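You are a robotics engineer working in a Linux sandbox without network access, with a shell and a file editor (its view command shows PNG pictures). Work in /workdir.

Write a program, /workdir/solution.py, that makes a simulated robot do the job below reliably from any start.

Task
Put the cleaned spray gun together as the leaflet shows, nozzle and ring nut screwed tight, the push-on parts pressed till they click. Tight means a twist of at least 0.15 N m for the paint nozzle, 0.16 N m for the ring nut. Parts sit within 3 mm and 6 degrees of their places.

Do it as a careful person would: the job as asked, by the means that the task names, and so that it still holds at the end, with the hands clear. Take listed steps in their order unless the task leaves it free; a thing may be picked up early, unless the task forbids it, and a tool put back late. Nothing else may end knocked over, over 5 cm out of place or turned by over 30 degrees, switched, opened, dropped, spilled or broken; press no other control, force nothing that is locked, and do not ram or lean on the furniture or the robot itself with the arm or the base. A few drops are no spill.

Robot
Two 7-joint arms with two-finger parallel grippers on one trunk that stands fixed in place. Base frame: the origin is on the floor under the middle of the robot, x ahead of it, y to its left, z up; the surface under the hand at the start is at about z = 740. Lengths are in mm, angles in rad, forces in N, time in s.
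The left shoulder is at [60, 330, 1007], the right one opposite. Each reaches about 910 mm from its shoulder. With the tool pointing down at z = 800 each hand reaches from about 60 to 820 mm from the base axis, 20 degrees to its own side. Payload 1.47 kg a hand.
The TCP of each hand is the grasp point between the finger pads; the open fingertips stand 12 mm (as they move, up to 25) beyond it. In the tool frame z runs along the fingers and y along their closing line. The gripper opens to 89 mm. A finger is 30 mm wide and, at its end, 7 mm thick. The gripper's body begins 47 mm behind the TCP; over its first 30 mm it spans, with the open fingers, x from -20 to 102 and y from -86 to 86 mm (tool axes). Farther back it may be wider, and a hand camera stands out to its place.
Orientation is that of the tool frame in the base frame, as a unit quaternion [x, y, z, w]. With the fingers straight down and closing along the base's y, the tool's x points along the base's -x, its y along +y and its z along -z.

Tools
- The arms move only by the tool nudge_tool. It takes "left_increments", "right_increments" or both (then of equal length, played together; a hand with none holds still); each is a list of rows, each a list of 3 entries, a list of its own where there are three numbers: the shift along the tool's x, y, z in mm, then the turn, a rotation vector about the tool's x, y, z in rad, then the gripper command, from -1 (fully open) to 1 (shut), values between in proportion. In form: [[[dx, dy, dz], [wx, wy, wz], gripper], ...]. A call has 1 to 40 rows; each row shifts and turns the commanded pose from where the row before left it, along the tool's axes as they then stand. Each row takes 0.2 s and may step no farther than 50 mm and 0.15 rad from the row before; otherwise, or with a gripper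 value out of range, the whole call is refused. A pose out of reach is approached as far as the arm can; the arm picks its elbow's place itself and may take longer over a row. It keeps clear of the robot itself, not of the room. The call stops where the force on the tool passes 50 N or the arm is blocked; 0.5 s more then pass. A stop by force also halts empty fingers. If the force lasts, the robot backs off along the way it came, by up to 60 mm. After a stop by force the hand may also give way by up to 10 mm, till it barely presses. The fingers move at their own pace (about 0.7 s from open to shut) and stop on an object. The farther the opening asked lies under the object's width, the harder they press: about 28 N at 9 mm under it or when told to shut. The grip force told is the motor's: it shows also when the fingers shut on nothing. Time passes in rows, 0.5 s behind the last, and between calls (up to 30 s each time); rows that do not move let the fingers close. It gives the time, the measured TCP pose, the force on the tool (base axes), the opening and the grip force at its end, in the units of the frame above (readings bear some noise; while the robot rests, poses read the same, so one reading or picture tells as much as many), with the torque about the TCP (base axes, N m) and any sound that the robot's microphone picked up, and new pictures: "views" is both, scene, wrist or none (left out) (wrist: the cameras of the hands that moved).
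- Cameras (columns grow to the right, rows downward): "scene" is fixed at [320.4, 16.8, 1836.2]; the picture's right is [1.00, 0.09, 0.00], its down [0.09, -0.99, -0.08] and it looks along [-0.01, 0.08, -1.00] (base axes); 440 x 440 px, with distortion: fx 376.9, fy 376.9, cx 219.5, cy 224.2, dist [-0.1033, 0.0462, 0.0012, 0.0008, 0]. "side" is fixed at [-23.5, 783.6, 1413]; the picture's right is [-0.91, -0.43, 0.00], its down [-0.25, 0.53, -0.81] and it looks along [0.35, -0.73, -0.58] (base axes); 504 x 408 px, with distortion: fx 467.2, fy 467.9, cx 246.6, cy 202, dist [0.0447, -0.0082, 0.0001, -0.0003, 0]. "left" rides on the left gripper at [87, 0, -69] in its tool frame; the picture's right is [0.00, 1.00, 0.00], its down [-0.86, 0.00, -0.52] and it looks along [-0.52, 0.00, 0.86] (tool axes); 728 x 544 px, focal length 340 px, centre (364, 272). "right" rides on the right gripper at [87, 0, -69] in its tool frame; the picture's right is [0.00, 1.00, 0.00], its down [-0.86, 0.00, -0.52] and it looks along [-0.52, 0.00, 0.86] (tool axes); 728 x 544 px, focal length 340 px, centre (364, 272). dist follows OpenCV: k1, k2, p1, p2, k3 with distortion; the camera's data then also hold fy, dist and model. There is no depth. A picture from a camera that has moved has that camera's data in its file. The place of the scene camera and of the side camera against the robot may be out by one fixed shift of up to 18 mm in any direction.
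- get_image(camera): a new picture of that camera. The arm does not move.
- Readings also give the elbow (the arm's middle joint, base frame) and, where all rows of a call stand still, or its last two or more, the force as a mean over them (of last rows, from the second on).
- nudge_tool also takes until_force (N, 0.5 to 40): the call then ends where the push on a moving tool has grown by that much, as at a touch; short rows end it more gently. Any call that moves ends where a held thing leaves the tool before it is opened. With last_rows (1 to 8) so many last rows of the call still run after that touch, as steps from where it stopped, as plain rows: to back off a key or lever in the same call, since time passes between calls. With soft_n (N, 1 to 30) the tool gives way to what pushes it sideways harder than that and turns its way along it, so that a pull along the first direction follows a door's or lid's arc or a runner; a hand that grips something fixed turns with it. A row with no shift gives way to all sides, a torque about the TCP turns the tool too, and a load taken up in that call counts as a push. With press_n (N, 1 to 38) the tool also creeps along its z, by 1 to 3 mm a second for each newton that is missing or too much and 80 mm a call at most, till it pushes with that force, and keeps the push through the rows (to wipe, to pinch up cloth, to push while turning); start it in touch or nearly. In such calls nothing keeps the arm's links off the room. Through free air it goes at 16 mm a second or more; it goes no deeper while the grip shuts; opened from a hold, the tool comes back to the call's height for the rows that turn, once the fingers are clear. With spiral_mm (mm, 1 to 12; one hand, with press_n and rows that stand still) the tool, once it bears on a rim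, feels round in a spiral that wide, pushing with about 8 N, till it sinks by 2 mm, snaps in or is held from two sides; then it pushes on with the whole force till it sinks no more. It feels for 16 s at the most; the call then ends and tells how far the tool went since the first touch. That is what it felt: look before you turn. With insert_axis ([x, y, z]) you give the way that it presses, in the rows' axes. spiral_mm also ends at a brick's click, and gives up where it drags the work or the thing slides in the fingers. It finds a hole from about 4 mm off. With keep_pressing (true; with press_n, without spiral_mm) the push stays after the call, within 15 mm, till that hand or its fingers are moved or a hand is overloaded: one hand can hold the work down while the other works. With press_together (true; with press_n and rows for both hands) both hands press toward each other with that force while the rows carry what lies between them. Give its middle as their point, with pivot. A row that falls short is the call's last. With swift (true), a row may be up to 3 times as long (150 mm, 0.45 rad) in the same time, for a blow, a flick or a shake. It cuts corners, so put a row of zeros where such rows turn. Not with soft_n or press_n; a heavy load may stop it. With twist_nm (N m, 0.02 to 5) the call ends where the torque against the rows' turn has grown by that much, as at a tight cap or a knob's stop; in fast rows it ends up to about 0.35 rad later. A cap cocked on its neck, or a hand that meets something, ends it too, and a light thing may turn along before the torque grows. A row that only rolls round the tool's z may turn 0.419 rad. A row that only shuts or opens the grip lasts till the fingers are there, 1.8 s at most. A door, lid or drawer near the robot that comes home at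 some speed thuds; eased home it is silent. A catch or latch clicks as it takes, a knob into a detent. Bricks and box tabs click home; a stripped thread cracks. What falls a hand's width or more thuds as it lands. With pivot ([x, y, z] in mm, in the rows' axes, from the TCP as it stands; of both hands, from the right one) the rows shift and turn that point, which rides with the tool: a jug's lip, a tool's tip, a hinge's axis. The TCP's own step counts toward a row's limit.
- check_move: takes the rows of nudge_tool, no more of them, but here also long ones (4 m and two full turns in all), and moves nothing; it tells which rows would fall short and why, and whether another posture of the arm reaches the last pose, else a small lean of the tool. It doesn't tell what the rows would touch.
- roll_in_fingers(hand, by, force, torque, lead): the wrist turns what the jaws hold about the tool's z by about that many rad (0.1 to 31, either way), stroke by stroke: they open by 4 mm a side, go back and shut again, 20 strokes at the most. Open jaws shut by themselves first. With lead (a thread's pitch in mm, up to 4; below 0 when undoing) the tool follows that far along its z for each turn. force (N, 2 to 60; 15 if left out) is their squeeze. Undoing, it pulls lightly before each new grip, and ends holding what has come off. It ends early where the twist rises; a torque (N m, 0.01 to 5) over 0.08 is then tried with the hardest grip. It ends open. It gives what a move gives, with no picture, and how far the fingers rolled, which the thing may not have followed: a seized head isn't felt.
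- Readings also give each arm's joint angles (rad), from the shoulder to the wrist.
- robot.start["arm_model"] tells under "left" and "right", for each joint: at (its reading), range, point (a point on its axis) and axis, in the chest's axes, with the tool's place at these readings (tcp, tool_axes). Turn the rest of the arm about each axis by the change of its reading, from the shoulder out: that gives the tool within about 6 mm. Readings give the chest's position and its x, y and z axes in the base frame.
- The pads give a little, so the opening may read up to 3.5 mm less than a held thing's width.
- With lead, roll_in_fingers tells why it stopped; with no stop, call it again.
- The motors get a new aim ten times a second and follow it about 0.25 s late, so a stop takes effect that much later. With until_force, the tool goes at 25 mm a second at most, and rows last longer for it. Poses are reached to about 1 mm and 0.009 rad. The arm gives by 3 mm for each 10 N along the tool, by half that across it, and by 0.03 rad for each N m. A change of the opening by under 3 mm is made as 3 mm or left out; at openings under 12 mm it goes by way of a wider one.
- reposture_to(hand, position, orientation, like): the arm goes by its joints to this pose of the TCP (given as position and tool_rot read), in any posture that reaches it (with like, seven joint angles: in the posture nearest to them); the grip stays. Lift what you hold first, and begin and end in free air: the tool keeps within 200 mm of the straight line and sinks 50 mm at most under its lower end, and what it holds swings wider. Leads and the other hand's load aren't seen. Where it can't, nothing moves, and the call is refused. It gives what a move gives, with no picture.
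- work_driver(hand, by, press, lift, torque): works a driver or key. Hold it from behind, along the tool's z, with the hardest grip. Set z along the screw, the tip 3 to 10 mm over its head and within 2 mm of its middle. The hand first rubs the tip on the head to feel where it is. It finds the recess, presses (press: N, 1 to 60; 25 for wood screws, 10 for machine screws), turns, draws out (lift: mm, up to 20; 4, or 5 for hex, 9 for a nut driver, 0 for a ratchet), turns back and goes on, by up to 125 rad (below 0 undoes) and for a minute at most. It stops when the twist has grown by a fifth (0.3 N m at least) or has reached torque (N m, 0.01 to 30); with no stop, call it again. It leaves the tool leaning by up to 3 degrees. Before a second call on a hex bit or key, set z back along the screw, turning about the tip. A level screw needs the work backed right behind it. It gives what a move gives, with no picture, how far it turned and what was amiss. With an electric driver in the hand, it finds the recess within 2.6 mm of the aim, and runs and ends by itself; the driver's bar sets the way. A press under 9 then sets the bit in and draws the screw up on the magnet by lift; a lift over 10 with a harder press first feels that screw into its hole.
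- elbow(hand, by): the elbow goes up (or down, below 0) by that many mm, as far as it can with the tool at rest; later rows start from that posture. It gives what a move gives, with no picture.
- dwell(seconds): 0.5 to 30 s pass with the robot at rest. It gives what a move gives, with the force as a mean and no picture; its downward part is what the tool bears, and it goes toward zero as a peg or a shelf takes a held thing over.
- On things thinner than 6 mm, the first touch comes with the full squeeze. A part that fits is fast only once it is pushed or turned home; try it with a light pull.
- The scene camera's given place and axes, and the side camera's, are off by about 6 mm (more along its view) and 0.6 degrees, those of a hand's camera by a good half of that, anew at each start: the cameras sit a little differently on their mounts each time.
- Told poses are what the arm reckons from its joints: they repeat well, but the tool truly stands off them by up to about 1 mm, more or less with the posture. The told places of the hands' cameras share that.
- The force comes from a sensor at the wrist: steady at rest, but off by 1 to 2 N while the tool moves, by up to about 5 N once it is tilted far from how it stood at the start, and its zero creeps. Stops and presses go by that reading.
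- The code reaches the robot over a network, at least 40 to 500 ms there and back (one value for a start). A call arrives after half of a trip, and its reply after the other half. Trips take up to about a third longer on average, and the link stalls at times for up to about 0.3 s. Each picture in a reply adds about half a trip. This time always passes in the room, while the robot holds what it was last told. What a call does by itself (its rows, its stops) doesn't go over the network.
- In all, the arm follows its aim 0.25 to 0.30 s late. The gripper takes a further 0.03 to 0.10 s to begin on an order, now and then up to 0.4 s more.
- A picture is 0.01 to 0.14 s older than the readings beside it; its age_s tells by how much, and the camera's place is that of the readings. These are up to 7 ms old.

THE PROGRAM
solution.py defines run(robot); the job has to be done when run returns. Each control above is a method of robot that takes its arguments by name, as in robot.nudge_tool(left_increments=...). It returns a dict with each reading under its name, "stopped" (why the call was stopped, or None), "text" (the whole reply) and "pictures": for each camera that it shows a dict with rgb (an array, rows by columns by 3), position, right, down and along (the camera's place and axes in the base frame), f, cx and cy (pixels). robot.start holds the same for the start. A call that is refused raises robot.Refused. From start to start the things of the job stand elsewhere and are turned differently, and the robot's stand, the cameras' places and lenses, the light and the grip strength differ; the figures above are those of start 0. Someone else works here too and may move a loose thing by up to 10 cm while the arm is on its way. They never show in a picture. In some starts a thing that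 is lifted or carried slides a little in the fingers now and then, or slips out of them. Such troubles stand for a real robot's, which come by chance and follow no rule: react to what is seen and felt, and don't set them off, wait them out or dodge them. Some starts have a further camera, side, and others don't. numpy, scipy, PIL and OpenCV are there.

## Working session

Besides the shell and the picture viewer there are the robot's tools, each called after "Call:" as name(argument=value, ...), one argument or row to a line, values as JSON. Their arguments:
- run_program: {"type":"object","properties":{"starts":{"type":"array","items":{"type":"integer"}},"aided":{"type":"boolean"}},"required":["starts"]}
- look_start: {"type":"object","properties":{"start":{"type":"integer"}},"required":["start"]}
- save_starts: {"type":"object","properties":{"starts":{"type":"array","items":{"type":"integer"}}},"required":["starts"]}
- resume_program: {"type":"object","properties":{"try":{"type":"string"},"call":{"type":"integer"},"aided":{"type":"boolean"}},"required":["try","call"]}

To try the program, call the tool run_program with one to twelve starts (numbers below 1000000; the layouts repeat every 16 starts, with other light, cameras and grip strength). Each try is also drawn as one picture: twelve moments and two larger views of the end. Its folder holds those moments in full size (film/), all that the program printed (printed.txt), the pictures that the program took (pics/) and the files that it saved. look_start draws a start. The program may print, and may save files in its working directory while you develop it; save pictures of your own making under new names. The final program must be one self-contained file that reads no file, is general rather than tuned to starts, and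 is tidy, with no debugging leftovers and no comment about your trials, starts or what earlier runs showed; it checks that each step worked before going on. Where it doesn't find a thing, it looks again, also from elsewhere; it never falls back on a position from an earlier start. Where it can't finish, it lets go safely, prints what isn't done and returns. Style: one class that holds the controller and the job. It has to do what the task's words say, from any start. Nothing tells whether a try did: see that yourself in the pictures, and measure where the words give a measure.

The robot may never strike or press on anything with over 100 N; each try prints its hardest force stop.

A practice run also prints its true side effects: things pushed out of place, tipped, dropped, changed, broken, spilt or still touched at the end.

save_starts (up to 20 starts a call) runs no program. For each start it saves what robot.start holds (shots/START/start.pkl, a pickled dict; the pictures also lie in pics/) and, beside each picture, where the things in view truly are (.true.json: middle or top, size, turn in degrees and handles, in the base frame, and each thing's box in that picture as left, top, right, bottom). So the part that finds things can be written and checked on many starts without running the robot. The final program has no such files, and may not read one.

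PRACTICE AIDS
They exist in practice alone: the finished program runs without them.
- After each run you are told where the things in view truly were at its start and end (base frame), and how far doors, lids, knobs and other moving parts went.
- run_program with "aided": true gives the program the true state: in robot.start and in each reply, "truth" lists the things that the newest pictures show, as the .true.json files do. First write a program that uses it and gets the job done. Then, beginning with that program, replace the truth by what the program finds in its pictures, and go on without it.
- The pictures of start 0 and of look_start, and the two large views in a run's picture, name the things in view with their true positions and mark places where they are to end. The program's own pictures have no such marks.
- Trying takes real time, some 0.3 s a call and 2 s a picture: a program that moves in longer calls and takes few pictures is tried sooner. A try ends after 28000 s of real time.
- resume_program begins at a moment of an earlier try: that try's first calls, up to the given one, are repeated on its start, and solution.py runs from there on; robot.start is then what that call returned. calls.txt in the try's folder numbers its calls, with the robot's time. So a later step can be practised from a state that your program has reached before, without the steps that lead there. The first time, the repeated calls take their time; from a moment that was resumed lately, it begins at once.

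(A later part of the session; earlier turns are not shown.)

```bash
cd /workdir; cat src/a_geometry.py src/b_models.py
```

```text
import heapq
from contextlib import suppress
from functools import lru_cache
from itertools import combinations, islice, product
from typing import NamedTuple

import cv2
import numpy as np
from scipy.optimize import least_squares
from scipy.spatial.transform import Rotation

inv = np.linalg.inv
norm = np.linalg.norm
radians = np.radians
UP = np.array([0.0, 0.0, 1.0])
HANDS = ("left", "right")
OPEN = 88.8
HOVER = 60.0        # how far short of a grasp the hand stops to look
RETREAT = 45.0      # how far it draws back from a part
HIGH = 970.0        # a height of the TCP at which it clears the gun
LOOKING = 0.54      # the lean at which its camera looks straight down
STEPS = 24          # the most that one part is given


# ---------------------------------------------------------------- poses

def frame(position=(0, 0, 0), turn=(0, 0, 0)):
    """A 4 x 4 pose from a position and a rotation vector."""
    pose = np.eye(4)
    pose[:3, :3] = Rotation.from_rotvec(np.array(turn, float)).as_matrix()
    pose[:3, 3] = position
    return pose


def apply(pose, points):
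    return np.asarray(points, float) @ pose[:3, :3].T + pose[:3, 3]


def turn_of(pose):
    return Rotation.from_matrix(pose[:3, :3]).as_rotvec()


def shifted(pose, by):
    return frame(by) @ pose


def backed(tool, by):
    return tool @ frame((0, 0, -by))


def raised(pose, height):
    return shifted(pose, max(height - pose[2, 3], 0) * UP)


def wrap(angle, period=2 * np.pi):
    return (angle + period / 2) % period - period / 2


def angle_between(a, b):
    return np.arctan2(norm(np.cross(a, b)), np.dot(a, b))


def swing(a, b):
    """The shortest rotation vector that takes direction a to direction b."""
    axis = np.cross(a, b)
    if norm(axis) < 1e-9:
        return np.array([angle_between(a, b), 0.0, 0.0])
    return axis / norm(axis) * angle_between(a, b)


def onto(pose, goal):
    """The smallest motion that puts a pose's origin and z axis on those of the goal."""
    return frame(goal[:3, 3], swing(pose[:3, 2], goal[:3, 2])) @ frame(-pose[:3, 3])


def pointing_down(position, azimuth, lean=0.0):
    """A tool pose with the camera on the side of the azimuth; a positive lean raises the camera."""
    return frame(position, (0, 0, azimuth)) @ frame(turn=(np.pi, 0, 0)) @ frame(turn=(0, lean, 0))


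def lean_and_azimuth(tool):
    lean = swing(-UP, tool[:3, 2])
    side = (frame(turn=-lean) @ tool)[:3, 0]
    return lean, np.arctan2(side[1], side[0])


# ---------------------------------------------------------------- solids
# A shape is a list of solids, each (kind, pose, figures).

def turned(*profile, at=np.eye(4)):
    """A solid of revolution; its (radius, height) corners run out along the foot and up the outside."""
    return "turned", at, np.array(profile, float)


def block(low, high, at=np.eye(4)):
    return "block", at, np.sort(np.array([low, high], float), 0)


def rod(radius, low, high, at=np.eye(4)):
    return turned((0, low), (radius, low), (radius, high), (0, high), at=at)


def placed(shape, pose):
    return [(kind, pose @ at, figures) for kind, at, figures in shape]


def turned_edges(profile, eye, step):
    """Corner circles and side contours: points, tangents, outward offsets and whether they bound the view."""
    runs = np.roll(profile, -1, 0) - profile
    normals = np.stack([runs[:, 1], -runs[:, 0]], 1) / norm(runs, axis=1)[:, None]
    for (r, z), run, normal, before in zip(profile, runs, normals, np.roll(normals, 1, 0)):
        if r > 0:
            a = np.linspace(0, 2 * np.pi, int(2 * np.pi * r / step) + 4, endpoint=False)
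            radial = np.stack([np.cos(a), np.sin(a), 0 * a], 1)
            points = r * radial + z * UP
            faces = [n[0] * radial + n[1] * UP for n in (normal, before)]
            facing = [((eye - points) * face).sum(1) for face in faces]
            yield points, np.cross(UP, radial), faces[0] + faces[1], facing[0] * facing[1] < 0
        count = int(norm(run) / step)
        if run[1] > 0 and count:
            grazing = (r - normal[1] * (eye[2] - z) / normal[0]) / max(norm(eye[:2]), 1e-6)
            for side in (-1, 1) if abs(grazing) < 1 else ():
                a = np.arctan2(eye[1], eye[0]) + side * np.arccos(grazing)
                plane = np.array([[np.cos(a), np.sin(a), 0], UP])
                along = (np.arange(count)[:, None] + 0.5) / count
                yield (((r, z) + along * run) @ plane, np.tile(run @ plane / norm(run), (count, 1)),
                       np.tile(normal @ plane, (count, 1)), np.ones(count, bool))


def block_edges(corners, eye, step):
    axes = np.eye(3)
    for i, j, k in ((0, 1, 2), (1, 2, 0), (2, 0, 1)):
        count = int(np.ptp(corners[:, i]) / step)
        for a, b in ((0, 0), (0, 1), (1, 0), (1, 1)):
            points = np.outer(np.linspace(*corners[:, i], count + 2)[1:-1], axes[i])
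            points += corners[a, j] * axes[j] + corners[b, k] * axes[k]
            faces = (2 * a - 1) * axes[j], (2 * b - 1) * axes[k]
            yield (points, np.tile(axes[i], (count, 1)), np.tile(faces[0] + faces[1], (count, 1)),
                   ((eye - points) @ faces[0]) * ((eye - points) @ faces[1]) < 0)


def hidden(shape, points, eye):
    """Which of the points the shape hides from the eye."""
    hit = np.zeros(len(points), bool)
    for kind, at, figures in shape:
        start = (points - at[:3, 3]) @ at[:3, :3]
        ray = (eye - points) @ at[:3, :3]
        with np.errstate(all="ignore"):
            t = (bounds(kind, figures)[:, None] - start) / ray
            enter, leave = t.min(0).max(1), t.max(0).min(1)
            boxed = (leave > np.maximum(enter, 0)) & (enter < 1)
            if kind == "block" or not boxed.any():
                hit |= boxed
                continue
            a, b, c = [(p[:, :2] * q[:, :2]).sum(1) for p, q in ((ray, ray), (ray, start), (start, start))]
            for (r0, z0), (r1, z1) in zip(figures, np.roll(figures, -1, 0)):
                if z0 == z1:
                    t = (z0 - start[:, 2]) / ray[:, 2]
                    radius = np.sqrt(a * t * t + 2 * b * t + c)
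                    hit |= (t > 0) & (t < 1) & ((radius - r0) * (radius - r1) < 0)
                elif r0 or r1:
                    slope = (r1 - r0) / (z1 - z0)
                    u, v = r0 + slope * (start[:, 2] - z0), slope * ray[:, 2]
                    root = np.sqrt((b - u * v) ** 2 - (a - v * v) * (c - u * u))
                    for t in (u * v - b + np.array([-root, root])) / (a - v * v):
                        z = start[:, 2] + t * ray[:, 2]
                        hit |= (t > 0) & (t < 1) & ((z - z0) * (z - z1) < 0)
    return hit


def edges(shape, eye, step):
    """The shape's edges as seen from the eye: points, tangents and whether they are contours."""
    found = []
    for kind, at, figures in shape:
        local_eye = (eye - at[:3, 3]) @ at[:3, :3]
        for points, tangents, outward, contour in (turned_edges if kind == "turned" else block_edges)(
                figures, local_eye, step):
            found.append((apply(at, points), tangents @ at[:3, :3].T, outward @ at[:3, :3].T, contour))
    points, tangents, outward, contour = map(np.concatenate, zip(*found))
    seen = ~hidden(shape, points + 0.1 * outward, eye)
    return points[seen], tangents[seen], contour[seen]


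def bounds(kind, figures):
    if kind == "block":
        return figures
    radius = figures[:, 0].max()
    return np.array([[-radius, -radius, figures[:, 1].min()], [radius, radius, figures[:, 1].max()]])


def packed(shape):
    """A shape as arrays for quick distances: axes, middles, half sizes, roundness and half extents."""
    limits = np.array([bounds(kind, figures) for kind, _, figures in shape])
    poses = np.array([at for _, at, _ in shape])
    axes, halves = poses[:, :3, :3], (limits[:, 1] - limits[:, 0]) / 2
    return (axes, np.einsum("nij,nj->ni", axes, limits.mean(1)) + poses[:, :3, 3], halves,
            [kind == "turned" for kind, _, _ in shape], np.einsum("nij,nj->ni", abs(axes), halves))


def distances(solids, points, limit):
    """How near each point comes to packed solids, up to a limit; turned ones count as full cylinders."""
    axes, middles, halves, rounded, extents = solids
    points = np.ascontiguousarray(points.T)
    low, high = points.min(1) - limit, points.max(1) + limit
    nearest = np.full(points.shape[1], float(limit))
    for i in np.flatnonzero(((middles + extents > low) & (middles - extents < high)).all(1)):
        gaps = abs(axes[i].T @ (points - middles[i][:, None]))
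        if rounded[i]:
            gaps[1] = np.sqrt(gaps[0] ** 2 + gaps[1] ** 2)
        gaps = (gaps - halves[i][:, None])[int(rounded[i]):]
        nearest = np.minimum(nearest, np.sqrt((np.maximum(gaps, 0) ** 2).sum(0)) + np.minimum(gaps.max(0), 0))
    return nearest


def hull(shape, margin=0.0):
    """The shape, grown by a margin, with each turned solid as a stack of full cylinders."""
    solids = []
    for kind, at, figures in shape:
        if kind == "block":
            solids.append(block(figures[0] - margin, figures[1] + margin, at))
        else:
            solids += [rod(max(r0, r1) + margin, z0 - margin, z1 + margin, at)
                       for (r0, z0), (r1, z1) in zip(figures, figures[1:]) if z1 > z0]
    return solids


def surface(shape, step):
    """Points all over the shape's outside."""
    found = []
    for kind, at, figures in shape:
        low, high = bounds(kind, figures)
        axes = [np.linspace(a, b, int(np.ceil((b - a) / step)) + 1) for a, b in zip(low, high)]
        points = np.stack(np.meshgrid(*axes), -1).reshape(-1, 3)
        points = points[((points == low) | (points == high)).any(1)]
        if kind == "turned":
            points[:, :2] *= (high[0] / np.maximum(norm(points[:, :2], axis=1), high[0]))[:, None]
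        found.append(apply(at, points))
    return np.vstack(found)


# ---------------------------------------------------------------- the hand

def fingertip(width):
    """How far the fingertips stand beyond the TCP; they swing on links of 55 mm."""
    return np.sqrt(55.0 ** 2 - (width / 2 - 8.9) ** 2) - 30.0


def fingers(width, margin=0.0):
    """Pads, their backs and the links, in the tool frame."""
    tip, pad = fingertip(width), width / 2
    blocks = [((-15, pad, tip - 46), (15, pad + 8, tip)), ((-13, pad, tip - 46), (13, pad + 15, tip - 11)),
              ((-16, pad - 6, -50), (16, pad + 24, tip - 40)), ((-8, pad, -80), (8, 0.75 * pad + 56, tip - 58))]
    return [block(np.subtract(low, margin), np.add(high, margin), frame(turn=(0, 0, side)))
            for low, high in blocks for side in (0, np.pi)]


MOUNT = frame((86.75, 0, -69.45), (0, -0.5435, 0)) @ frame(turn=(0, 0, np.pi / 2))
HAND = [block((-23, -54, -75), (38, 54, -47)), block((-38, -52, -175), (40, 52, -75)),
        block((-58, -18, -124), (-30, 18, -79)), block((40, -6, -128), (90, 6, -92)),
        block((-14, -14, -28), (14, 14, 0), frame((87, 0, -69), (0, -0.543, 0))),
        rod(58, -250, -165), rod(125, -300, -195)]


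@lru_cache(None)
def hand_points(width):
    """Points on the fingers, their links, the gripper's body and the wrist, each with a margin for its coarseness."""
    return ((surface(fingers(width)[:4], 6), 0), (surface(fingers(width)[4:], 8), 1),
            (surface(HAND[:5], 11), 2), (surface(HAND[5:], 30), 5))


def clearance(solids, tools, width, limit=8.0):
    """How near the hand comes to packed solids at any of the poses, up to a limit."""
    for tool in tools:
        for points, margin in hand_points(round(width)):
            limit = min(limit, distances(solids, apply(tool, points), limit + margin).min() - margin)
            if limit < 0:
                return limit
    return limit


def fingertip_edges(width):
    """Points along the edges of the finger ends, dense enough for the smallest posts."""
    tip = fingertip(width)
    rim = [(x, tip) for x in np.linspace(-15, 15, 16)] + [(x, tip - z) for x in (-15, 15) for z in range(2, 16, 2)]
    return np.array([(x, side * (width / 2 + y), z) for x, z in rim for y in (0, 4, 8) for side in (-1, 1)])


# ---------------------------------------------------------------- the gun, its bench and its parts
# Gun frame: on the table under the barrel, z up the barrel, y from the grip to the filter housing.

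TABLE_HEIGHT = 740.0
CUP_AXIS = frame((0, 0, 100), (np.pi / 2, 0, 0))
GUN = [
    turned((0, 24), (20.6, 24), (20.6, 125), (11, 125), (11, 134.4), (10.4, 135), (7.6, 135), (7.6, 106), (0, 106)),
    turned((0, 47), (17, 47), (17, 75), (14.6, 75), (14.6, 84.2), (13.1, 84.2), (13.1, 48), (0, 48),
           at=frame((0, 60, 0))),
    turned((0, 52.5), (11.9, 52.5), (11.9, 69.8), (4, 69.8), (4, 78.8), (3.1, 79.7), (0, 79.7), at=frame((-56, 0, 0))),
    turned((0, 18), (11, 18), (11, 61.8), (29, 61.8), (32, 65), (32, 71.9), (19.9, 71.9), (19.9, 84), (6.5, 84),
           (5.3, 82.8), (5.3, 70), (0, 70), at=CUP_AXIS),
] + [rod(3.4, 15, 15.5, frame((x, y, 0))) for x in (-33, 33) for y in (-138, 88)]
GUN_REST = [block((-45, -150, 0), (45, 100, 15)), block((-50, -8, 50), (-19, 8, 68)), block((-10, 19, 36), (10, 46, 56)),
            block((-14, -135, 22), (14, -19, 62)), block((-9, -95, 62), (9, -19, 72)),
            block((-7, -154, 35), (7, -135, 49))]
MATS = [block((-185, 115, 0), (120, 320, 6)), block((-180, -335, 0), (95, -205, 6))]
HOLDERS = [block((-165, 190, 0), (-135, 220, 33)), rod(4, 0, 24, frame((-150, 140, 0))),
           rod(13.5, 0, 15, frame((-150, 280, 0))), block((13, -286.3, 0), (83, -268.3, 26))] + [
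    block((x + side * inner, y - half, 0), (x + side * inner + side * 4, y + half, top))
    for x, places, inner, half, top in ((-60, (-235, -305), 5.8, 4, 23), (-144, (-263, -280), 11.4, 2, 24.5))
    for y in places for side in (-1, 1)]
SCREWS = [rod(6, 0, 7, frame((x, y, 0))) for xs, ys in (((-177, 112), (123, 312)), ((-172, 87), (-327, -213)))
          for x in xs for y in ys]
NEIGHBOURS = [block((-180, 455, 0), (85, 545, 8)), block((-3, 462, 0), (73, 538, 75)),
              block((-96, 469, 0), (-34, 531, 37)), block((-164, 481, 0), (-126, 519, 31)),
              block((-190, 595, 0), (90, 900, 20)), block((-190, 685, 0), (90, 900, 200)),
              block((0, 490, 0), (100, 950, 330), frame((140, 0, 0), (0, radians(30), 0))),
              block((200, 490, 0), (350, 950, 100))]
TABLE = [block((-230, -400, -50), (450, 950, 0))]
LEAFLET = [block((0, -210, 0), (3, 210, 302), frame((0, 0, 2), (0, radians(30), 0)))]
LEAFLET_ROOM = [block((-4, -215, 0), (60, 215, 306), frame(turn=(0, radians(30), 0))), block((-5, -215, 0), (198, 215, 3))]


class Part(NamedTuple):
    """A part stands on z = 0 of its own frame, with the end that goes on first at the bottom."""
    shape: list
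    seat: np.ndarray    # its pose in the gun frame
    lead: float         # how far over the seat it is clear of the gun,
    guided: float       # and how far over it it may be let go
    width: float        # the diameter that is gripped,
    zone: tuple         # and the heights between which it has it
    ledge: tuple        # the height that the fingers must stay over, and how far to each side of the axis
    short: float = 0.0  # how far over the seat the fingers meet the gun


PARTS = {
    "fan knob": Part(
        [turned((4.3, 0), (11.9, 0), (11.9, 14.3), (9.6, 16.8), (0, 16.8), (0, 11), (4.3, 11))],
        frame((-56, 0, 70)), lead=10, guided=6, width=23.7, zone=(1, 14), ledge=(2, 4)),
    "air filter": Part(
        [turned((0, 0.3), (11.8, 0.3), (11.8, 3), (11.8, 38.4), (11.8, 41.2), (0, 41.2))],
        frame((0, 60, 50)), lead=35, guided=20, width=23.6, zone=(1, 41), ledge=(29, 10), short=6.5),
    "filter cover": Part(
        [turned((15.3, 0), (18.95, 0), (18.95, 18.65), (17, 20.7), (0, 20.7), (0, 18), (15.3, 18))],
        frame((0, 60, 76)), lead=16, guided=5.5, width=37.9, zone=(1, 18), ledge=(3, 4)),
    "valve spring": Part(
        [turned((4.7, 0), (6.05, 0), (6.05, 35.6), (4.7, 35.6))],
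        frame((0, 0, 105)), lead=30, guided=18, width=12.6, zone=(0, 36), ledge=(24, 10), short=7.5),
    "valve stem": Part(
        [turned((0, 0), (2.5, 0), (3.45, 1), (3.45, 24.2), (6.5, 24.2), (6.5, 32.7), (2.4, 32.7), (2.4, 49), (0, 51))],
        frame((0, 0, 117)), lead=24, guided=15, width=12.8, zone=(24, 33), ledge=(24, 2)),
    "nozzle seal": Part(
        [turned((11.55, 0.9), (12.25, 0.2), (15.25, 0.2), (15.95, 0.9), (15.95, 3.05), (15.25, 3.75), (12.25, 3.75),
                (11.55, 3.05))],
        frame((0, 0, 125)), lead=10, guided=7, width=31, zone=(0.5, 3.5), ledge=(-3, 14), short=3),
    "paint nozzle": Part(
        [turned((11.7, 0), (14.9, 0), (14.9, 13.8), (11.3, 20.3), (10.6, 24.3), (5, 30.3), (5, 40.3), (2.9, 42.2),
                (0, 42.2), (0, 9), (11.7, 9))],
        frame((0, 0, 129)), lead=40, guided=5.8, width=29.4, zone=(0.5, 13.5), ledge=(-5, 14), short=3),
    "air baffle": Part(
        [turned((16.9, 0), (20.35, 0), (20.35, 11.8), (16.9, 11.8))],
        frame((0, 0, 125)), lead=46, guided=10, width=40.9, zone=(0.5, 11.5), ledge=(1.5, 5)),
    "air cap": Part(
        [turned((16, 0), (20.4, 0), (20.4, 3.9), (17.6, 3.9), (17.6, 29.9), (6, 29.9), (6, 26), (16, 26)),
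         block((9.4, -3.75, 29.9), (16.2, 3.75, 41.4)), block((-16.2, -3.75, 29.9), (-9.4, 3.75, 41.4))],
        frame((0, 0, 137), (0, 0, np.pi / 2)), lead=34, guided=5, width=35.3, zone=(5, 29), ledge=(10, 11)),
    "ring nut": Part(
        [turned((22, 0), (26.65, 0), (26.65, 28.5), (18.35, 28.5), (18.35, 25), (22, 25))],
        frame((0, 0, 116.5)), lead=63, guided=9, width=53.4, zone=(1, 25), ledge=(6, 4), short=6),
    "cup gasket": Part(
        [turned((20.8, 0.4), (28.95, 0.4), (28.95, 4.6), (20.8, 4.6))],
        CUP_AXIS @ frame((0, 0, 72)), lead=12, guided=8.7, width=4.2, zone=(0.5, 4.5), ledge=(-4.5, 14), short=7.5),
    "suction tube": Part(
        [turned((3, 0.4), (5.05, 0.4), (5.05, 13.1), (5.05, 16.8), (5.05, 99.6), (3, 99.6))],
        CUP_AXIS @ frame((0, 0, 72)), lead=12, guided=6, width=10.1, zone=(28, 58), ledge=(25, 30)),
    "tube strainer": Part(
        [turned((6.5, 0), (9.5, 0), (10.5, 1), (10.5, 12.5), (10.5, 24.1), (6.5, 28.1), (0, 28.1), (0, 12), (5.5, 12),
                (5.5, 1))],
        CUP_AXIS @ frame((0, 0, 160)), lead=12, guided=6, width=21, zone=(1, 24), ledge=(-20, 4)),
}
SEAL, CAP, GASKET = "nozzle seal", "air cap", "cup gasket"
# The opening with which the fingers bear on each part that is pressed home.
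PUSH_ON = {"fan knob": 0, "filter cover": 0, SEAL: 24.5, GASKET: 46, "suction tube": 0, "tube strainer": 0}
PITCH = {"paint nozzle": 1.0, "ring nut": 2.0}
TIGHT = 0.22
SQUASHED = 16.5     # the seal's width in a firm grip
PINCH = frame((0, 2.5, fingertip(4.2) + 21.5), (np.pi / 2, 0, 0))    # the gasket, held by the faces of its wall
SLACK = ("air filter", "valve spring", "valve stem")      # these have play in their seats
REVERSIBLE = ("air filter", "valve spring", SEAL, "air baffle")
DARK_BAND = {"suction tube": 15.0, "tube strainer": 6.0}    # its height; it tells the part's two ends apart
IN_HOLDER = {"nozzle seal": frame((-150, 280, 15)), "cup gasket": frame((48, -274.8, 35), (np.pi / 2, 0, 0)),
             "suction tube": frame((-60, -220, 22.5), (np.pi / 2, 0, 0)),
             "tube strainer": frame((-144, -260, 24), (np.pi / 2, 0, 0))}
# Ranges of hue, saturation, brightness against the table's, and contrast to the surroundings.
GREY = (-60, 300), (0, 0.35), (0, 9), (0.25, 9)
BRASS = (27, 58), (0.66, 1), (0.25, 9), (0, 9)
TINTS = {"fan knob": ((7, 29), (0.62, 1), (0.5, 9), (0, 9)), "filter cover": ((172, 198), (0.28, 1), (0.1, 9), (0, 9)),
         "nozzle seal": ((-12, 8), (0.58, 1), (0.3, 9), (0, 9)), "air baffle": ((210, 236), (0.42, 1), (0.1, 9), (0, 9)),
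         "ring nut": ((-60, 300), (0, 0.4), (0, 0.55), (0, 9)), "cup gasket": ((100, 145), (0.4, 1), (0.1, 9), (0, 9)),
         "tube strainer": ((242, 280), (0.22, 1), (0.15, 9), (0, 9)), "paint nozzle": BRASS, "air cap": BRASS,
         "air filter": GREY, "valve spring": GREY, "valve stem": GREY, "suction tube": GREY}


def length_of(name):
    return max(bounds(kind, figures)[1, 2] for kind, _, figures in PARTS[name].shape)


def radius_of(name):
    return norm(skin(name)[:, :2], axis=1).max()


def leeway_of(name):
    """How far over its seat a part may stand before it is made fast."""
    return PARTS[name].guided - (name in PITCH) if name in PUSH_ON or name in PITCH else 2.5


def middle_of(name, pose):
    return apply(pose, length_of(name) / 2 * UP)


def reversed_pose(name, pose):
    return pose @ frame(length_of(name) * UP, (np.pi, 0, 0))


@lru_cache(None)
def skin(name):
    """Points all over a part."""
    a = np.linspace(0, 2 * np.pi, 48, endpoint=False)
    found = []
    for solid in PARTS[name].shape:
        if solid[0] == "block":
            found.append(surface([solid], 4))
            continue
        for corner, following in zip(solid[2], np.roll(solid[2], -1, 0)):
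            rings = np.linspace(corner, following, int(norm(following - corner) / 4) + 1, endpoint=False)
            found += [np.stack([r * np.cos(a), r * np.sin(a), z + 0 * a], 1) for r, z in rings if r > 0]
    return np.vstack(found)


def rests(name, pose, floor):
    """Whether a part touches a packed floor all round the point under its middle."""
    points = apply(pose, skin(name))
    touching = (points - middle_of(name, pose))[distances(floor, points, 2) < 1.2]
    a = np.linspace(0, 2 * np.pi, 16, endpoint=False)
    slack = 1 + 0.22 * length_of(name) * (abs(pose[2, 2]) < 0.7)
    return len(touching) > 0 and (touching[:, :2] @ [np.cos(a), np.sin(a)]).max(0).min() > -slack
```

```bash
cd /workdir; cat src/c_vision.py src/d_grasps.py
```

```text
# ---------------------------------------------------------------- pictures
# A view is a dict: the picture, the camera's pose, and what may hide things in it.

def told_pose(picture):
    axes = np.array([picture["right"], picture["down"], picture["along"]]).T
    return frame(picture["position"], Rotation.from_matrix(axes).as_rotvec())


def make_view(picture, offset, mount, correction, width):
    rgb = np.asarray(picture["rgb"], np.float32)
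    soft = cv2.GaussianBlur(rgb, (0, 0), 1.0)
    gx, gy = cv2.Sobel(soft, -1, 1, 0) / 8, cv2.Sobel(soft, -1, 0, 1) / 8
    power = (gx * gx + gy * gy).sum(2)
    floor = 0.1 + 2 * np.sqrt(np.percentile(power, 25)) + 0.02 * norm(cv2.GaussianBlur(rgb, (0, 0), 2), axis=2)
    lines = np.dstack([(gx * gx - gy * gy).sum(2), 2 * (gx * gy).sum(2)]) / (np.sqrt(power) + floor)[..., None] ** 2
    told = shifted(told_pose(picture), offset)
    tool = told @ inv(mount)
    return dict(rgb=cv2.GaussianBlur(rgb, (0, 0), 0.6), lines=np.float32(lines), floor=np.float32(floor),
                told=told, pose=told @ correction, tool=tool, fingers=placed(fingers(width, 0.7), tool),
                f=picture["f"], centre=np.array([picture["cx"], picture["cy"]]) - 0.5)


def project(view, points):
    """Pixels and depths of points."""
    local = (points - view["pose"][:3, 3]) @ view["pose"][:3, :3]
    return local[..., :2] / np.maximum(local[..., 2:], 1.0) * view["f"] + view["centre"], local[..., 2]


def sample(image, pixels):
    flat = pixels.reshape(-1, pixels.shape[-2], 2).astype(np.float32)
    values = cv2.remap(image, flat[..., 0], flat[..., 1], cv2.INTER_LINEAR, borderMode=cv2.BORDER_CONSTANT)
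    return values.reshape(pixels.shape[:-1] + image.shape[2:])


def in_sight(view, points, cover=(), border=5):
    pixels, depth = project(view, points)
    size = np.array(view["rgb"].shape[1::-1])
    inside = (pixels > border).all(1) & (pixels < size - border).all(1) & (depth > 20)
    inside[inside] = ~hidden(view["fingers"] + list(cover), points[inside], view["pose"][:3, 3])
    return inside


def outline(view, shape, cover=(), spacing=2.5):
    """The visible edges of a placed shape: points, pixels, normals in the picture and weights."""
    eye = view["pose"][:3, 3]
    points, tangents, contour = edges(shape, eye, spacing * norm(shape[0][1][:3, 3] - eye) / view["f"])
    keep = in_sight(view, points, cover)
    points, tangents, contour = points[keep], tangents[keep], contour[keep]
    pixels, depth = project(view, points)
    along = (project(view, points + 0.1 * tangents)[0] - pixels) * (10 * depth / view["f"])[:, None]
    length = np.maximum(norm(along, axis=1), 1e-9)
    normals = np.stack([along[:, 1], -along[:, 0]], 1) / length[:, None]
    return points, pixels, normals, np.minimum(length, 1) * np.where(contour, 1.0, 0.4)


def agreement(view, pixels, normals, weights):
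    """How well the picture's edges run along the given ones, from -1 to 1."""
    wanted = np.stack([normals[:, 0] ** 2 - normals[:, 1] ** 2, 2 * normals[:, 0] * normals[:, 1]], 1)
    return (sample(view["lines"], pixels) * wanted).sum(-1) @ weights / (weights.sum() + 2)


def best_shift(view, pixels, normals, weights, reach):
    """The shift of an outline, in pixels, that suits the picture best, and the agreement there."""
    steps = np.arange(-reach, reach + 1, 1.0 if reach < 12 else 1.5)
    shifts = np.stack(np.meshgrid(steps, steps), -1).reshape(-1, 2)
    scores = agreement(view, pixels + shifts[:, None], normals, weights)
    return shifts[scores.argmax()], scores.max()


def nearest_edges(view, pixels, normals, reach):
    """For each outline pixel, the offset of the picture's edge along its normal and how clear that edge is."""
    offsets = np.arange(-reach - 1, reach + 1.01, 0.25)
    across = pixels[:, None] + offsets[:, None] * normals[:, None]
    along = normals[:, None, ::-1] * (1, -1)
    colours = sum(sample(view["rgb"], across + k * along) for k in (-1, 0, 1)) / 3
    slope = norm(colours[:, 6:] - colours[:, :-6], axis=2)
    before, here, after, offsets = slope[:, :-2], slope[:, 1:-1], slope[:, 2:], offsets[4:-4]
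    merit = ((here > before) & (here >= after)) * np.sqrt(here) * np.exp(-0.5 * (offsets / (0.6 * reach)) ** 2)
    best = np.arange(len(pixels)), merit.argmax(1)
    bend = np.minimum(before[best] - 2 * here[best] + after[best], -1e-6)
    offset = offsets[best[1]] + 0.25 * np.clip(0.5 * (before[best] - after[best]) / bend, -1, 1)
    return offset, np.clip(here[best] / sample(view["floor"], pixels) / 5 - 0.25, 0, 1) * (merit[best] > 0)


def fit(shape, pose, views, leeway, cover=(), reaches=(4, 3, 2, 1.5, 1.5), axes=np.eye(3), expected=None):
    """Move a shape's pose till its edges lie on those in the views.

    leeway: how far, along and about the axes, the pose may plausibly lie from the expected one (mm, rad).
    """
    expected = pose if expected is None else expected
    middle = np.mean([apply(at, bounds(kind, figures).mean(0)) for kind, at, figures in shape[:1]], 0)
    stiffness = 1 / np.array(leeway, float) ** 2
    for reach in reaches:
        centre = apply(pose, middle)
        rows, misses, weights = [], [], []
        for view in views:
            points, pixels, normals, weight = outline(view, placed(shape, pose), cover)
            if len(points) < 8:
                continue
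            offset, clearness = nearest_edges(view, pixels, normals, reach)
            camera = view["pose"][:3, :3]
            depth = project(view, points)[1][:, None]
            pull = (view["f"] * normals @ camera[:, :2].T
                    - np.outer(((pixels - view["centre"]) * normals).sum(1), camera[:, 2])) / depth
            rows.append(np.hstack([pull @ axes, np.cross(points - centre, pull) @ axes]))
            misses.append(offset)
            weights.append(weight * clearness)
        if not rows:
            break
        rows, misses, weights = np.vstack(rows), np.concatenate(misses), np.concatenate(weights)
        gone = np.concatenate([(centre - apply(expected, middle)) @ axes, turn_of(pose @ inv(expected)) @ axes])
        change = np.zeros(6)
        for _ in range(5):
            trust = weights / (1 + ((misses - rows @ change) / (0.3 * reach)) ** 2) / (0.5 + 0.5 * reach)
            change = np.linalg.solve(rows.T @ (rows * trust[:, None]) + np.diag(stiffness),
                                     rows.T @ (trust * misses) - stiffness * gone)
        pose = frame(centre + axes @ change[:3], axes @ change[3:]) @ shifted(pose, -centre)
    return pose


def support(shape, pose, views, cover=()):
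    """The agreement of a placed shape with the views, and how much outline that rests on."""
    total = amount = 0.0
    for view in views:
        _, pixels, normals, weights = outline(view, placed(shape, pose), cover)
        if len(pixels):
            total += agreement(view, pixels, normals, weights) * weights.sum()
            amount += weights.sum()
    return total / max(amount, 1e-9), amount


def slide(shape, pose, view, reach, plane=UP, cover=()):
    """Slide a shape, square to a direction, to where its outline suits the view best."""
    points, pixels, normals, weights = outline(view, placed(shape, pose), cover, 4.0)
    if len(points) < 6:
        return pose, -1.0
    shift, score = best_shift(view, pixels, normals, weights, reach)
    centre, eye = points.mean(0), view["pose"][:3, 3]
    ray = view["pose"][:3, :3] @ np.append((project(view, centre)[0] + shift - view["centre"]) / view["f"], 1)
    return shifted(pose, eye + ray * ((centre - eye) @ plane) / (ray @ plane) - centre), score


def stand_on_table(shape, guesses, view):
    """The pose on the table, near one of the guesses, that suits a view from above best, and its support."""
    fits = []
    for pose, _ in sorted((slide(shape, guess, view, 30) for guess in guesses), key=lambda item: -item[1])[:4]:
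        pose = slide(shape, pose, view, 8)[0]
        pose = fit(shape, pose, [view], (20, 20, 3, 0.01, 0.01, 0.3), reaches=(6, 6, 4, 3, 2))
        fits.append((pose, support(shape, pose, [view])[0]))
    return max(fits, key=lambda item: item[1], default=(None, 0.0))


def sweep(shape, pose, views, reach, cover=()):
    """Slide a shape along the table to where its outline suits all the views best."""
    steps = np.arange(-reach, reach + 0.1, 1.25)
    offsets = np.stack(np.meshgrid(steps, steps, 0), -1).reshape(-1, 3)
    total, amount = np.zeros(len(offsets)), 1e-9
    for view in views:
        points, pixels, normals, weights = outline(view, placed(shape, pose), cover, 4.0)
        if len(points):
            shifts = project(view, points.mean(0) + offsets)[0] - project(view, points.mean(0))[0]
            total += agreement(view, pixels + shifts[:, None], normals, weights) * weights.sum()
            amount += weights.sum()
    return shifted(pose, offsets[total.argmax()]), total.max() / amount


def onto_level(view, pixels, height):
    """Where the rays through the pixels meet a level plane."""
    rays = np.concatenate([(pixels - view["centre"]) / view["f"], np.ones(np.shape(pixels)[:-1] + (1,))], -1)
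    rays, eye = rays @ view["pose"][:3, :3].T, view["pose"][:3, 3]
    return eye + rays * (height - eye[2]) / np.minimum(rays[..., 2:], -1e-3)


def tints(view, grey):
    """The picture as hue, saturation, brightness and contrast, against the table's grey."""
    hue, saturation, brightness = cv2.split(cv2.cvtColor(view["rgb"] / grey, cv2.COLOR_RGB2HSV))
    pale = brightness * (saturation < 0.25)
    detail = cv2.morphologyEx(brightness, cv2.MORPH_TOPHAT, np.ones((15, 15))) * (pale > 0.6)
    contrast = cv2.dilate(np.maximum(detail, pale - 1.1), np.ones((3, 3)))
    return np.dstack([(hue + 60) % 360 - 60, saturation, brightness, contrast])


def tinted(view, name, pixels):
    """Which of the pixels have a part's colour."""
    low, high = np.transpose(TINTS[name])
    columns, rows = np.clip(np.round(pixels).astype(int), 0, np.array(view["rgb"].shape[1::-1]) - 1).T
    values = view["tints"][rows, columns]
    return ((values >= low) & (values <= high)).all(1)


def overlap(name, pose, views, cover):
    """How well a part's silhouette coincides with the patch of its colour, from 0 to 1."""
    shape, both, either = placed(PARTS[name].shape, pose), 0, 1
    for view in views:
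        corners, eye = project(view, apply(pose, skin(name)))[0], view["pose"][:3, 3]
        spans = [np.linspace(low - 8, high + 8, 30) for low, high in zip(corners.min(0), corners.max(0))]
        pixels = np.stack(np.meshgrid(*spans), -1).reshape(-1, 2)
        pixels = pixels[in_sight(view, onto_level(view, pixels, middle_of(name, pose)[2]), cover)]
        inside, coloured = hidden(shape, onto_level(view, pixels, TABLE_HEIGHT - 5), eye), tinted(view, name, pixels)
        both, either = both + (inside & coloured).sum(), either + (inside | coloured).sum()
    return both / either


def colour_share(name, pose, views, cover):
    """How much of a part that is in sight has its colour, from 0 to 1."""
    points = apply(pose, skin(name))[::3]
    found = [tinted(view, name, project(view, points[in_sight(view, points, cover)])[0]) for view in views]
    return sum(map(np.sum, found)) / (sum(map(len, found)) + 1)


def askew(name, seat, views):
    """The poses, tilted over its seat, that put most of a part on its colour."""
    middle = frame(length_of(name) / 2 * UP)
    points, found = skin(name)[::len(skin(name)) // 70], []
    for tilt, yaw in product(radians(np.arange(7, 64, 7)), radians(np.arange(0, 360, 15))):
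        slope = np.array([np.cos(yaw), np.sin(yaw), 0])
        pose = seat @ middle @ frame(turn=tilt * np.cross(UP, slope)) @ inv(middle)
        offsets = [aside * slope + up * UP for aside in (-4, -2, 0, 2, 4, 6) for up in range(2, 32, 2)] @ seat[:3, :3].T
        moved = (apply(pose, points) + offsets[:, None]).reshape(-1, 3)
        shares = sum(tinted(view, name, project(view, moved)[0]).reshape(len(offsets), -1).mean(1) for view in views)
        found.append((shares.max(), shifted(pose, offsets[shares.argmax()])))
    return [pose for _, pose in sorted(found, key=lambda item: -item[0])[:5]]


def right_way_round(name, pose, views):
    """The pose, reversed if the part's dark band is at the other end."""
    if name not in DARK_BAND:
        return pose
    poses = pose, reversed_pose(name, pose)
    bands = np.array([apply(way, DARK_BAND[name] * UP) for way in poses])
    shade = np.zeros(2)
    for view in views:
        if in_sight(view, bands).all():
            sight = view["pose"][:3, 3] - bands
            sight -= np.outer(sight @ pose[:3, 2], pose[:3, 2])
            facing = bands + sight / norm(sight, axis=1)[:, None] * PARTS[name].width / 2
            shade += sample(view["rgb"], project(view, facing)[0])[:, 1]
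    return poses[shade.argmin()]


def teal_spots(view):
    """The places on the table under the two largest patches of the gun's colour."""
    red, green, blue = view["rgb"].transpose(2, 0, 1)
    teal = ((green > 1.4 * red + 8) & (blue > 1.3 * red + 8) & (green > 0.75 * blue)).astype(np.uint8)
    _, _, stats, centres = cv2.connectedComponentsWithStats(cv2.dilate(teal, np.ones((5, 5), np.uint8)))
    largest = 1 + np.argsort(-stats[1:, cv2.CC_STAT_AREA])[:2]
    return onto_level(view, centres[largest], TABLE_HEIGHT + 70) - 70 * UP


def hand_eye(sightings, gun):
    """The camera's correction and the gun's pose that best explain (told camera, gun as seen) pairs."""
    middle = frame((0, 0, 110))

    def misses(x):
        errors = [inv(gun @ frame(x[6:9], x[9:]) @ middle) @ told @ frame(x[:3], x[3:6]) @ seen @ middle
                  for told, seen in sightings]
        return np.concatenate([np.append(error[:3, 3], 120 * turn_of(error)) for error in errors]
                              + [0.05 * x[:3], 20 * x[3:6]])

    x = least_squares(misses, np.zeros(12), loss="soft_l1", f_scale=0.3, x_scale=([1] * 3 + [0.01] * 3) * 2).x
    found = gun @ frame(x[6:9], x[9:]) @ middle
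    return frame(x[:3], x[3:6]), frame(found[:3, 3], turn_of(found) * UP) @ inv(middle)


# ---------------------------------------------------------------- ways for a part to lie and to be held

@lru_cache(None)
def attitudes(name):
    """Poses about its middle in which a part may lie: on either end, propped on an edge, or on its side."""
    ends = [0] if name in REVERSIBLE else [0, np.pi]
    turns = [frame(turn=tilt) @ frame(turn=(end, 0, 0)) for end in ends
             for tilt in ((0, 0, 0), (0.3, 0, 0), (-0.3, 0, 0), (0, 0.3, 0), (0, -0.3, 0))]
    step = 7.5 if name == "suction tube" else 15
    dips = {"paint nozzle": (0, 0.45), "valve stem": (-0.15, 0.2)}.get(name, (0,))
    turns += [frame(turn=yaw * UP) @ frame(turn=(np.pi / 2 + dip, 0, 0))
              for yaw in radians(np.arange(0, 180 * len(ends), step)) for dip in dips]
    return [turn @ frame(-length_of(name) / 2 * UP) for turn in turns]


@lru_cache(None)
def holds(name, slant):
    """Poses of a part in the tool frame, its axis slanted towards the camera, firmest first.

    Gives the poses, their firmness (1 is full) and whether the fingers stay over the part's ledge.
    """
    if name == GASKET:
        return (frame(turn=radians(slant) * UP) @ PINCH)[None], np.ones(1), np.ones(1, bool)
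    part = PARTS[name]
    sin, cos = np.sin(radians(slant)), np.cos(radians(slant))
    middle = np.mean(part.zone)
    along = np.linspace(*part.zone, 25) - middle
    length = part.zone[1] - part.zone[0]
    across, depth = [grid.reshape(-1, 1) for grid in np.meshgrid(np.arange(-18.0, 19), np.arange(-12, 16.1, 0.5))]
    inside = np.clip(np.minimum(15 - abs(across + along * sin), depth + along * cos - 0.5), 0, 3) / 3
    firmness = np.minimum(inside.mean(1) * length / min(length, 9), 1)
    offside = abs(((across + along * sin) * inside).sum(1)) / np.maximum(inside.sum(1), 1e-9)
    merit = firmness + 0.1 * inside.mean(1) - 0.002 * offside - 0.0005 * depth[:, 0]
    x, z = np.array([(x, 0) for x in range(-15, 16)] + [(x, z) for x in (-15, 15) for z in range(1, 60)]).T
    heights, sideways = middle + (x - across) * sin + (z - depth) * cos, (x - across) * cos - (z - depth) * sin
    over = ((heights >= part.ledge[0]) | (abs(sideways) > part.ledge[1])).all(1)
    order = [i for i in np.argsort(-merit) if firmness[i] > 0.2]
    poses = np.tile(frame(turn=(0, -radians(slant), 0)) @ frame((0, 0, middle), (np.pi, 0, 0)), (len(order), 1, 1))
    poses[:, 0, 3] += across[order, 0]
    poses[:, 2, 3] += fingertip(part.width) - depth[order, 0]
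    return poses, firmness[order], over[order]


def firmest_hold(name, pose, slant, floor, direct):
    """Which of the holds is the firmest that keeps the fingers off the floor and, if direct, off the gun."""
    part = PARTS[name]
    poses, _, over = holds(name, slant)
    allowed = np.flatnonzero(over | (not direct))
    tips = np.vstack([fingertip_edges(part.width), fingertip_edges(part.width + 10)])
    tools = pose @ inv(poses[allowed])
    while len(allowed):
        gaps = distances(floor, apply(tools[0], tips), 2)
        if gaps.min() > 1.2:
            return allowed[0]
        still = distances(floor, apply(tools[0], tips[gaps.argmin()]) + tools[:, :3, 3] - tools[0, :3, 3], 2) > 1.2
        still[0] = False
        allowed, tools = allowed[still], tools[still]
    return None


def spun(pose, step=15):
    """The pose turned about its own axis in steps, beginning with its y level."""
    level = np.cross(UP, pose[:3, 2]) if abs(pose[2, 2]) < 0.995 else np.array([0.0, 1.0, 0.0])
    first = np.arctan2(-level @ pose[:3, 0], level @ pose[:3, 1])
    return [pose @ frame(turn=(0, 0, first + spin)) for spin in radians(np.arange(0, 360, step))]


def lean_of(tool):
    return np.degrees(angle_between(tool[:3, 2], -UP))


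def crowding(room):
    """The cost of passing this near to things."""
    return max(8 - room, 0) ** 2 / 6 if room > 1 else np.inf


def cheapest(options, true_cost):
    """Yield (cost, option) in order of true cost, which is worked out late and is never under the guessed one."""
    queue = [(guess, index, False, option) for index, (guess, option) in enumerate(options)]
    heapq.heapify(queue)
    while queue:
        cost, index, known, option = heapq.heappop(queue)
        if known:
            yield cost, option
            continue
        extra, option = true_cost(option)
        if extra < np.inf:
            heapq.heappush(queue, (cost + extra, index, True, option))
```

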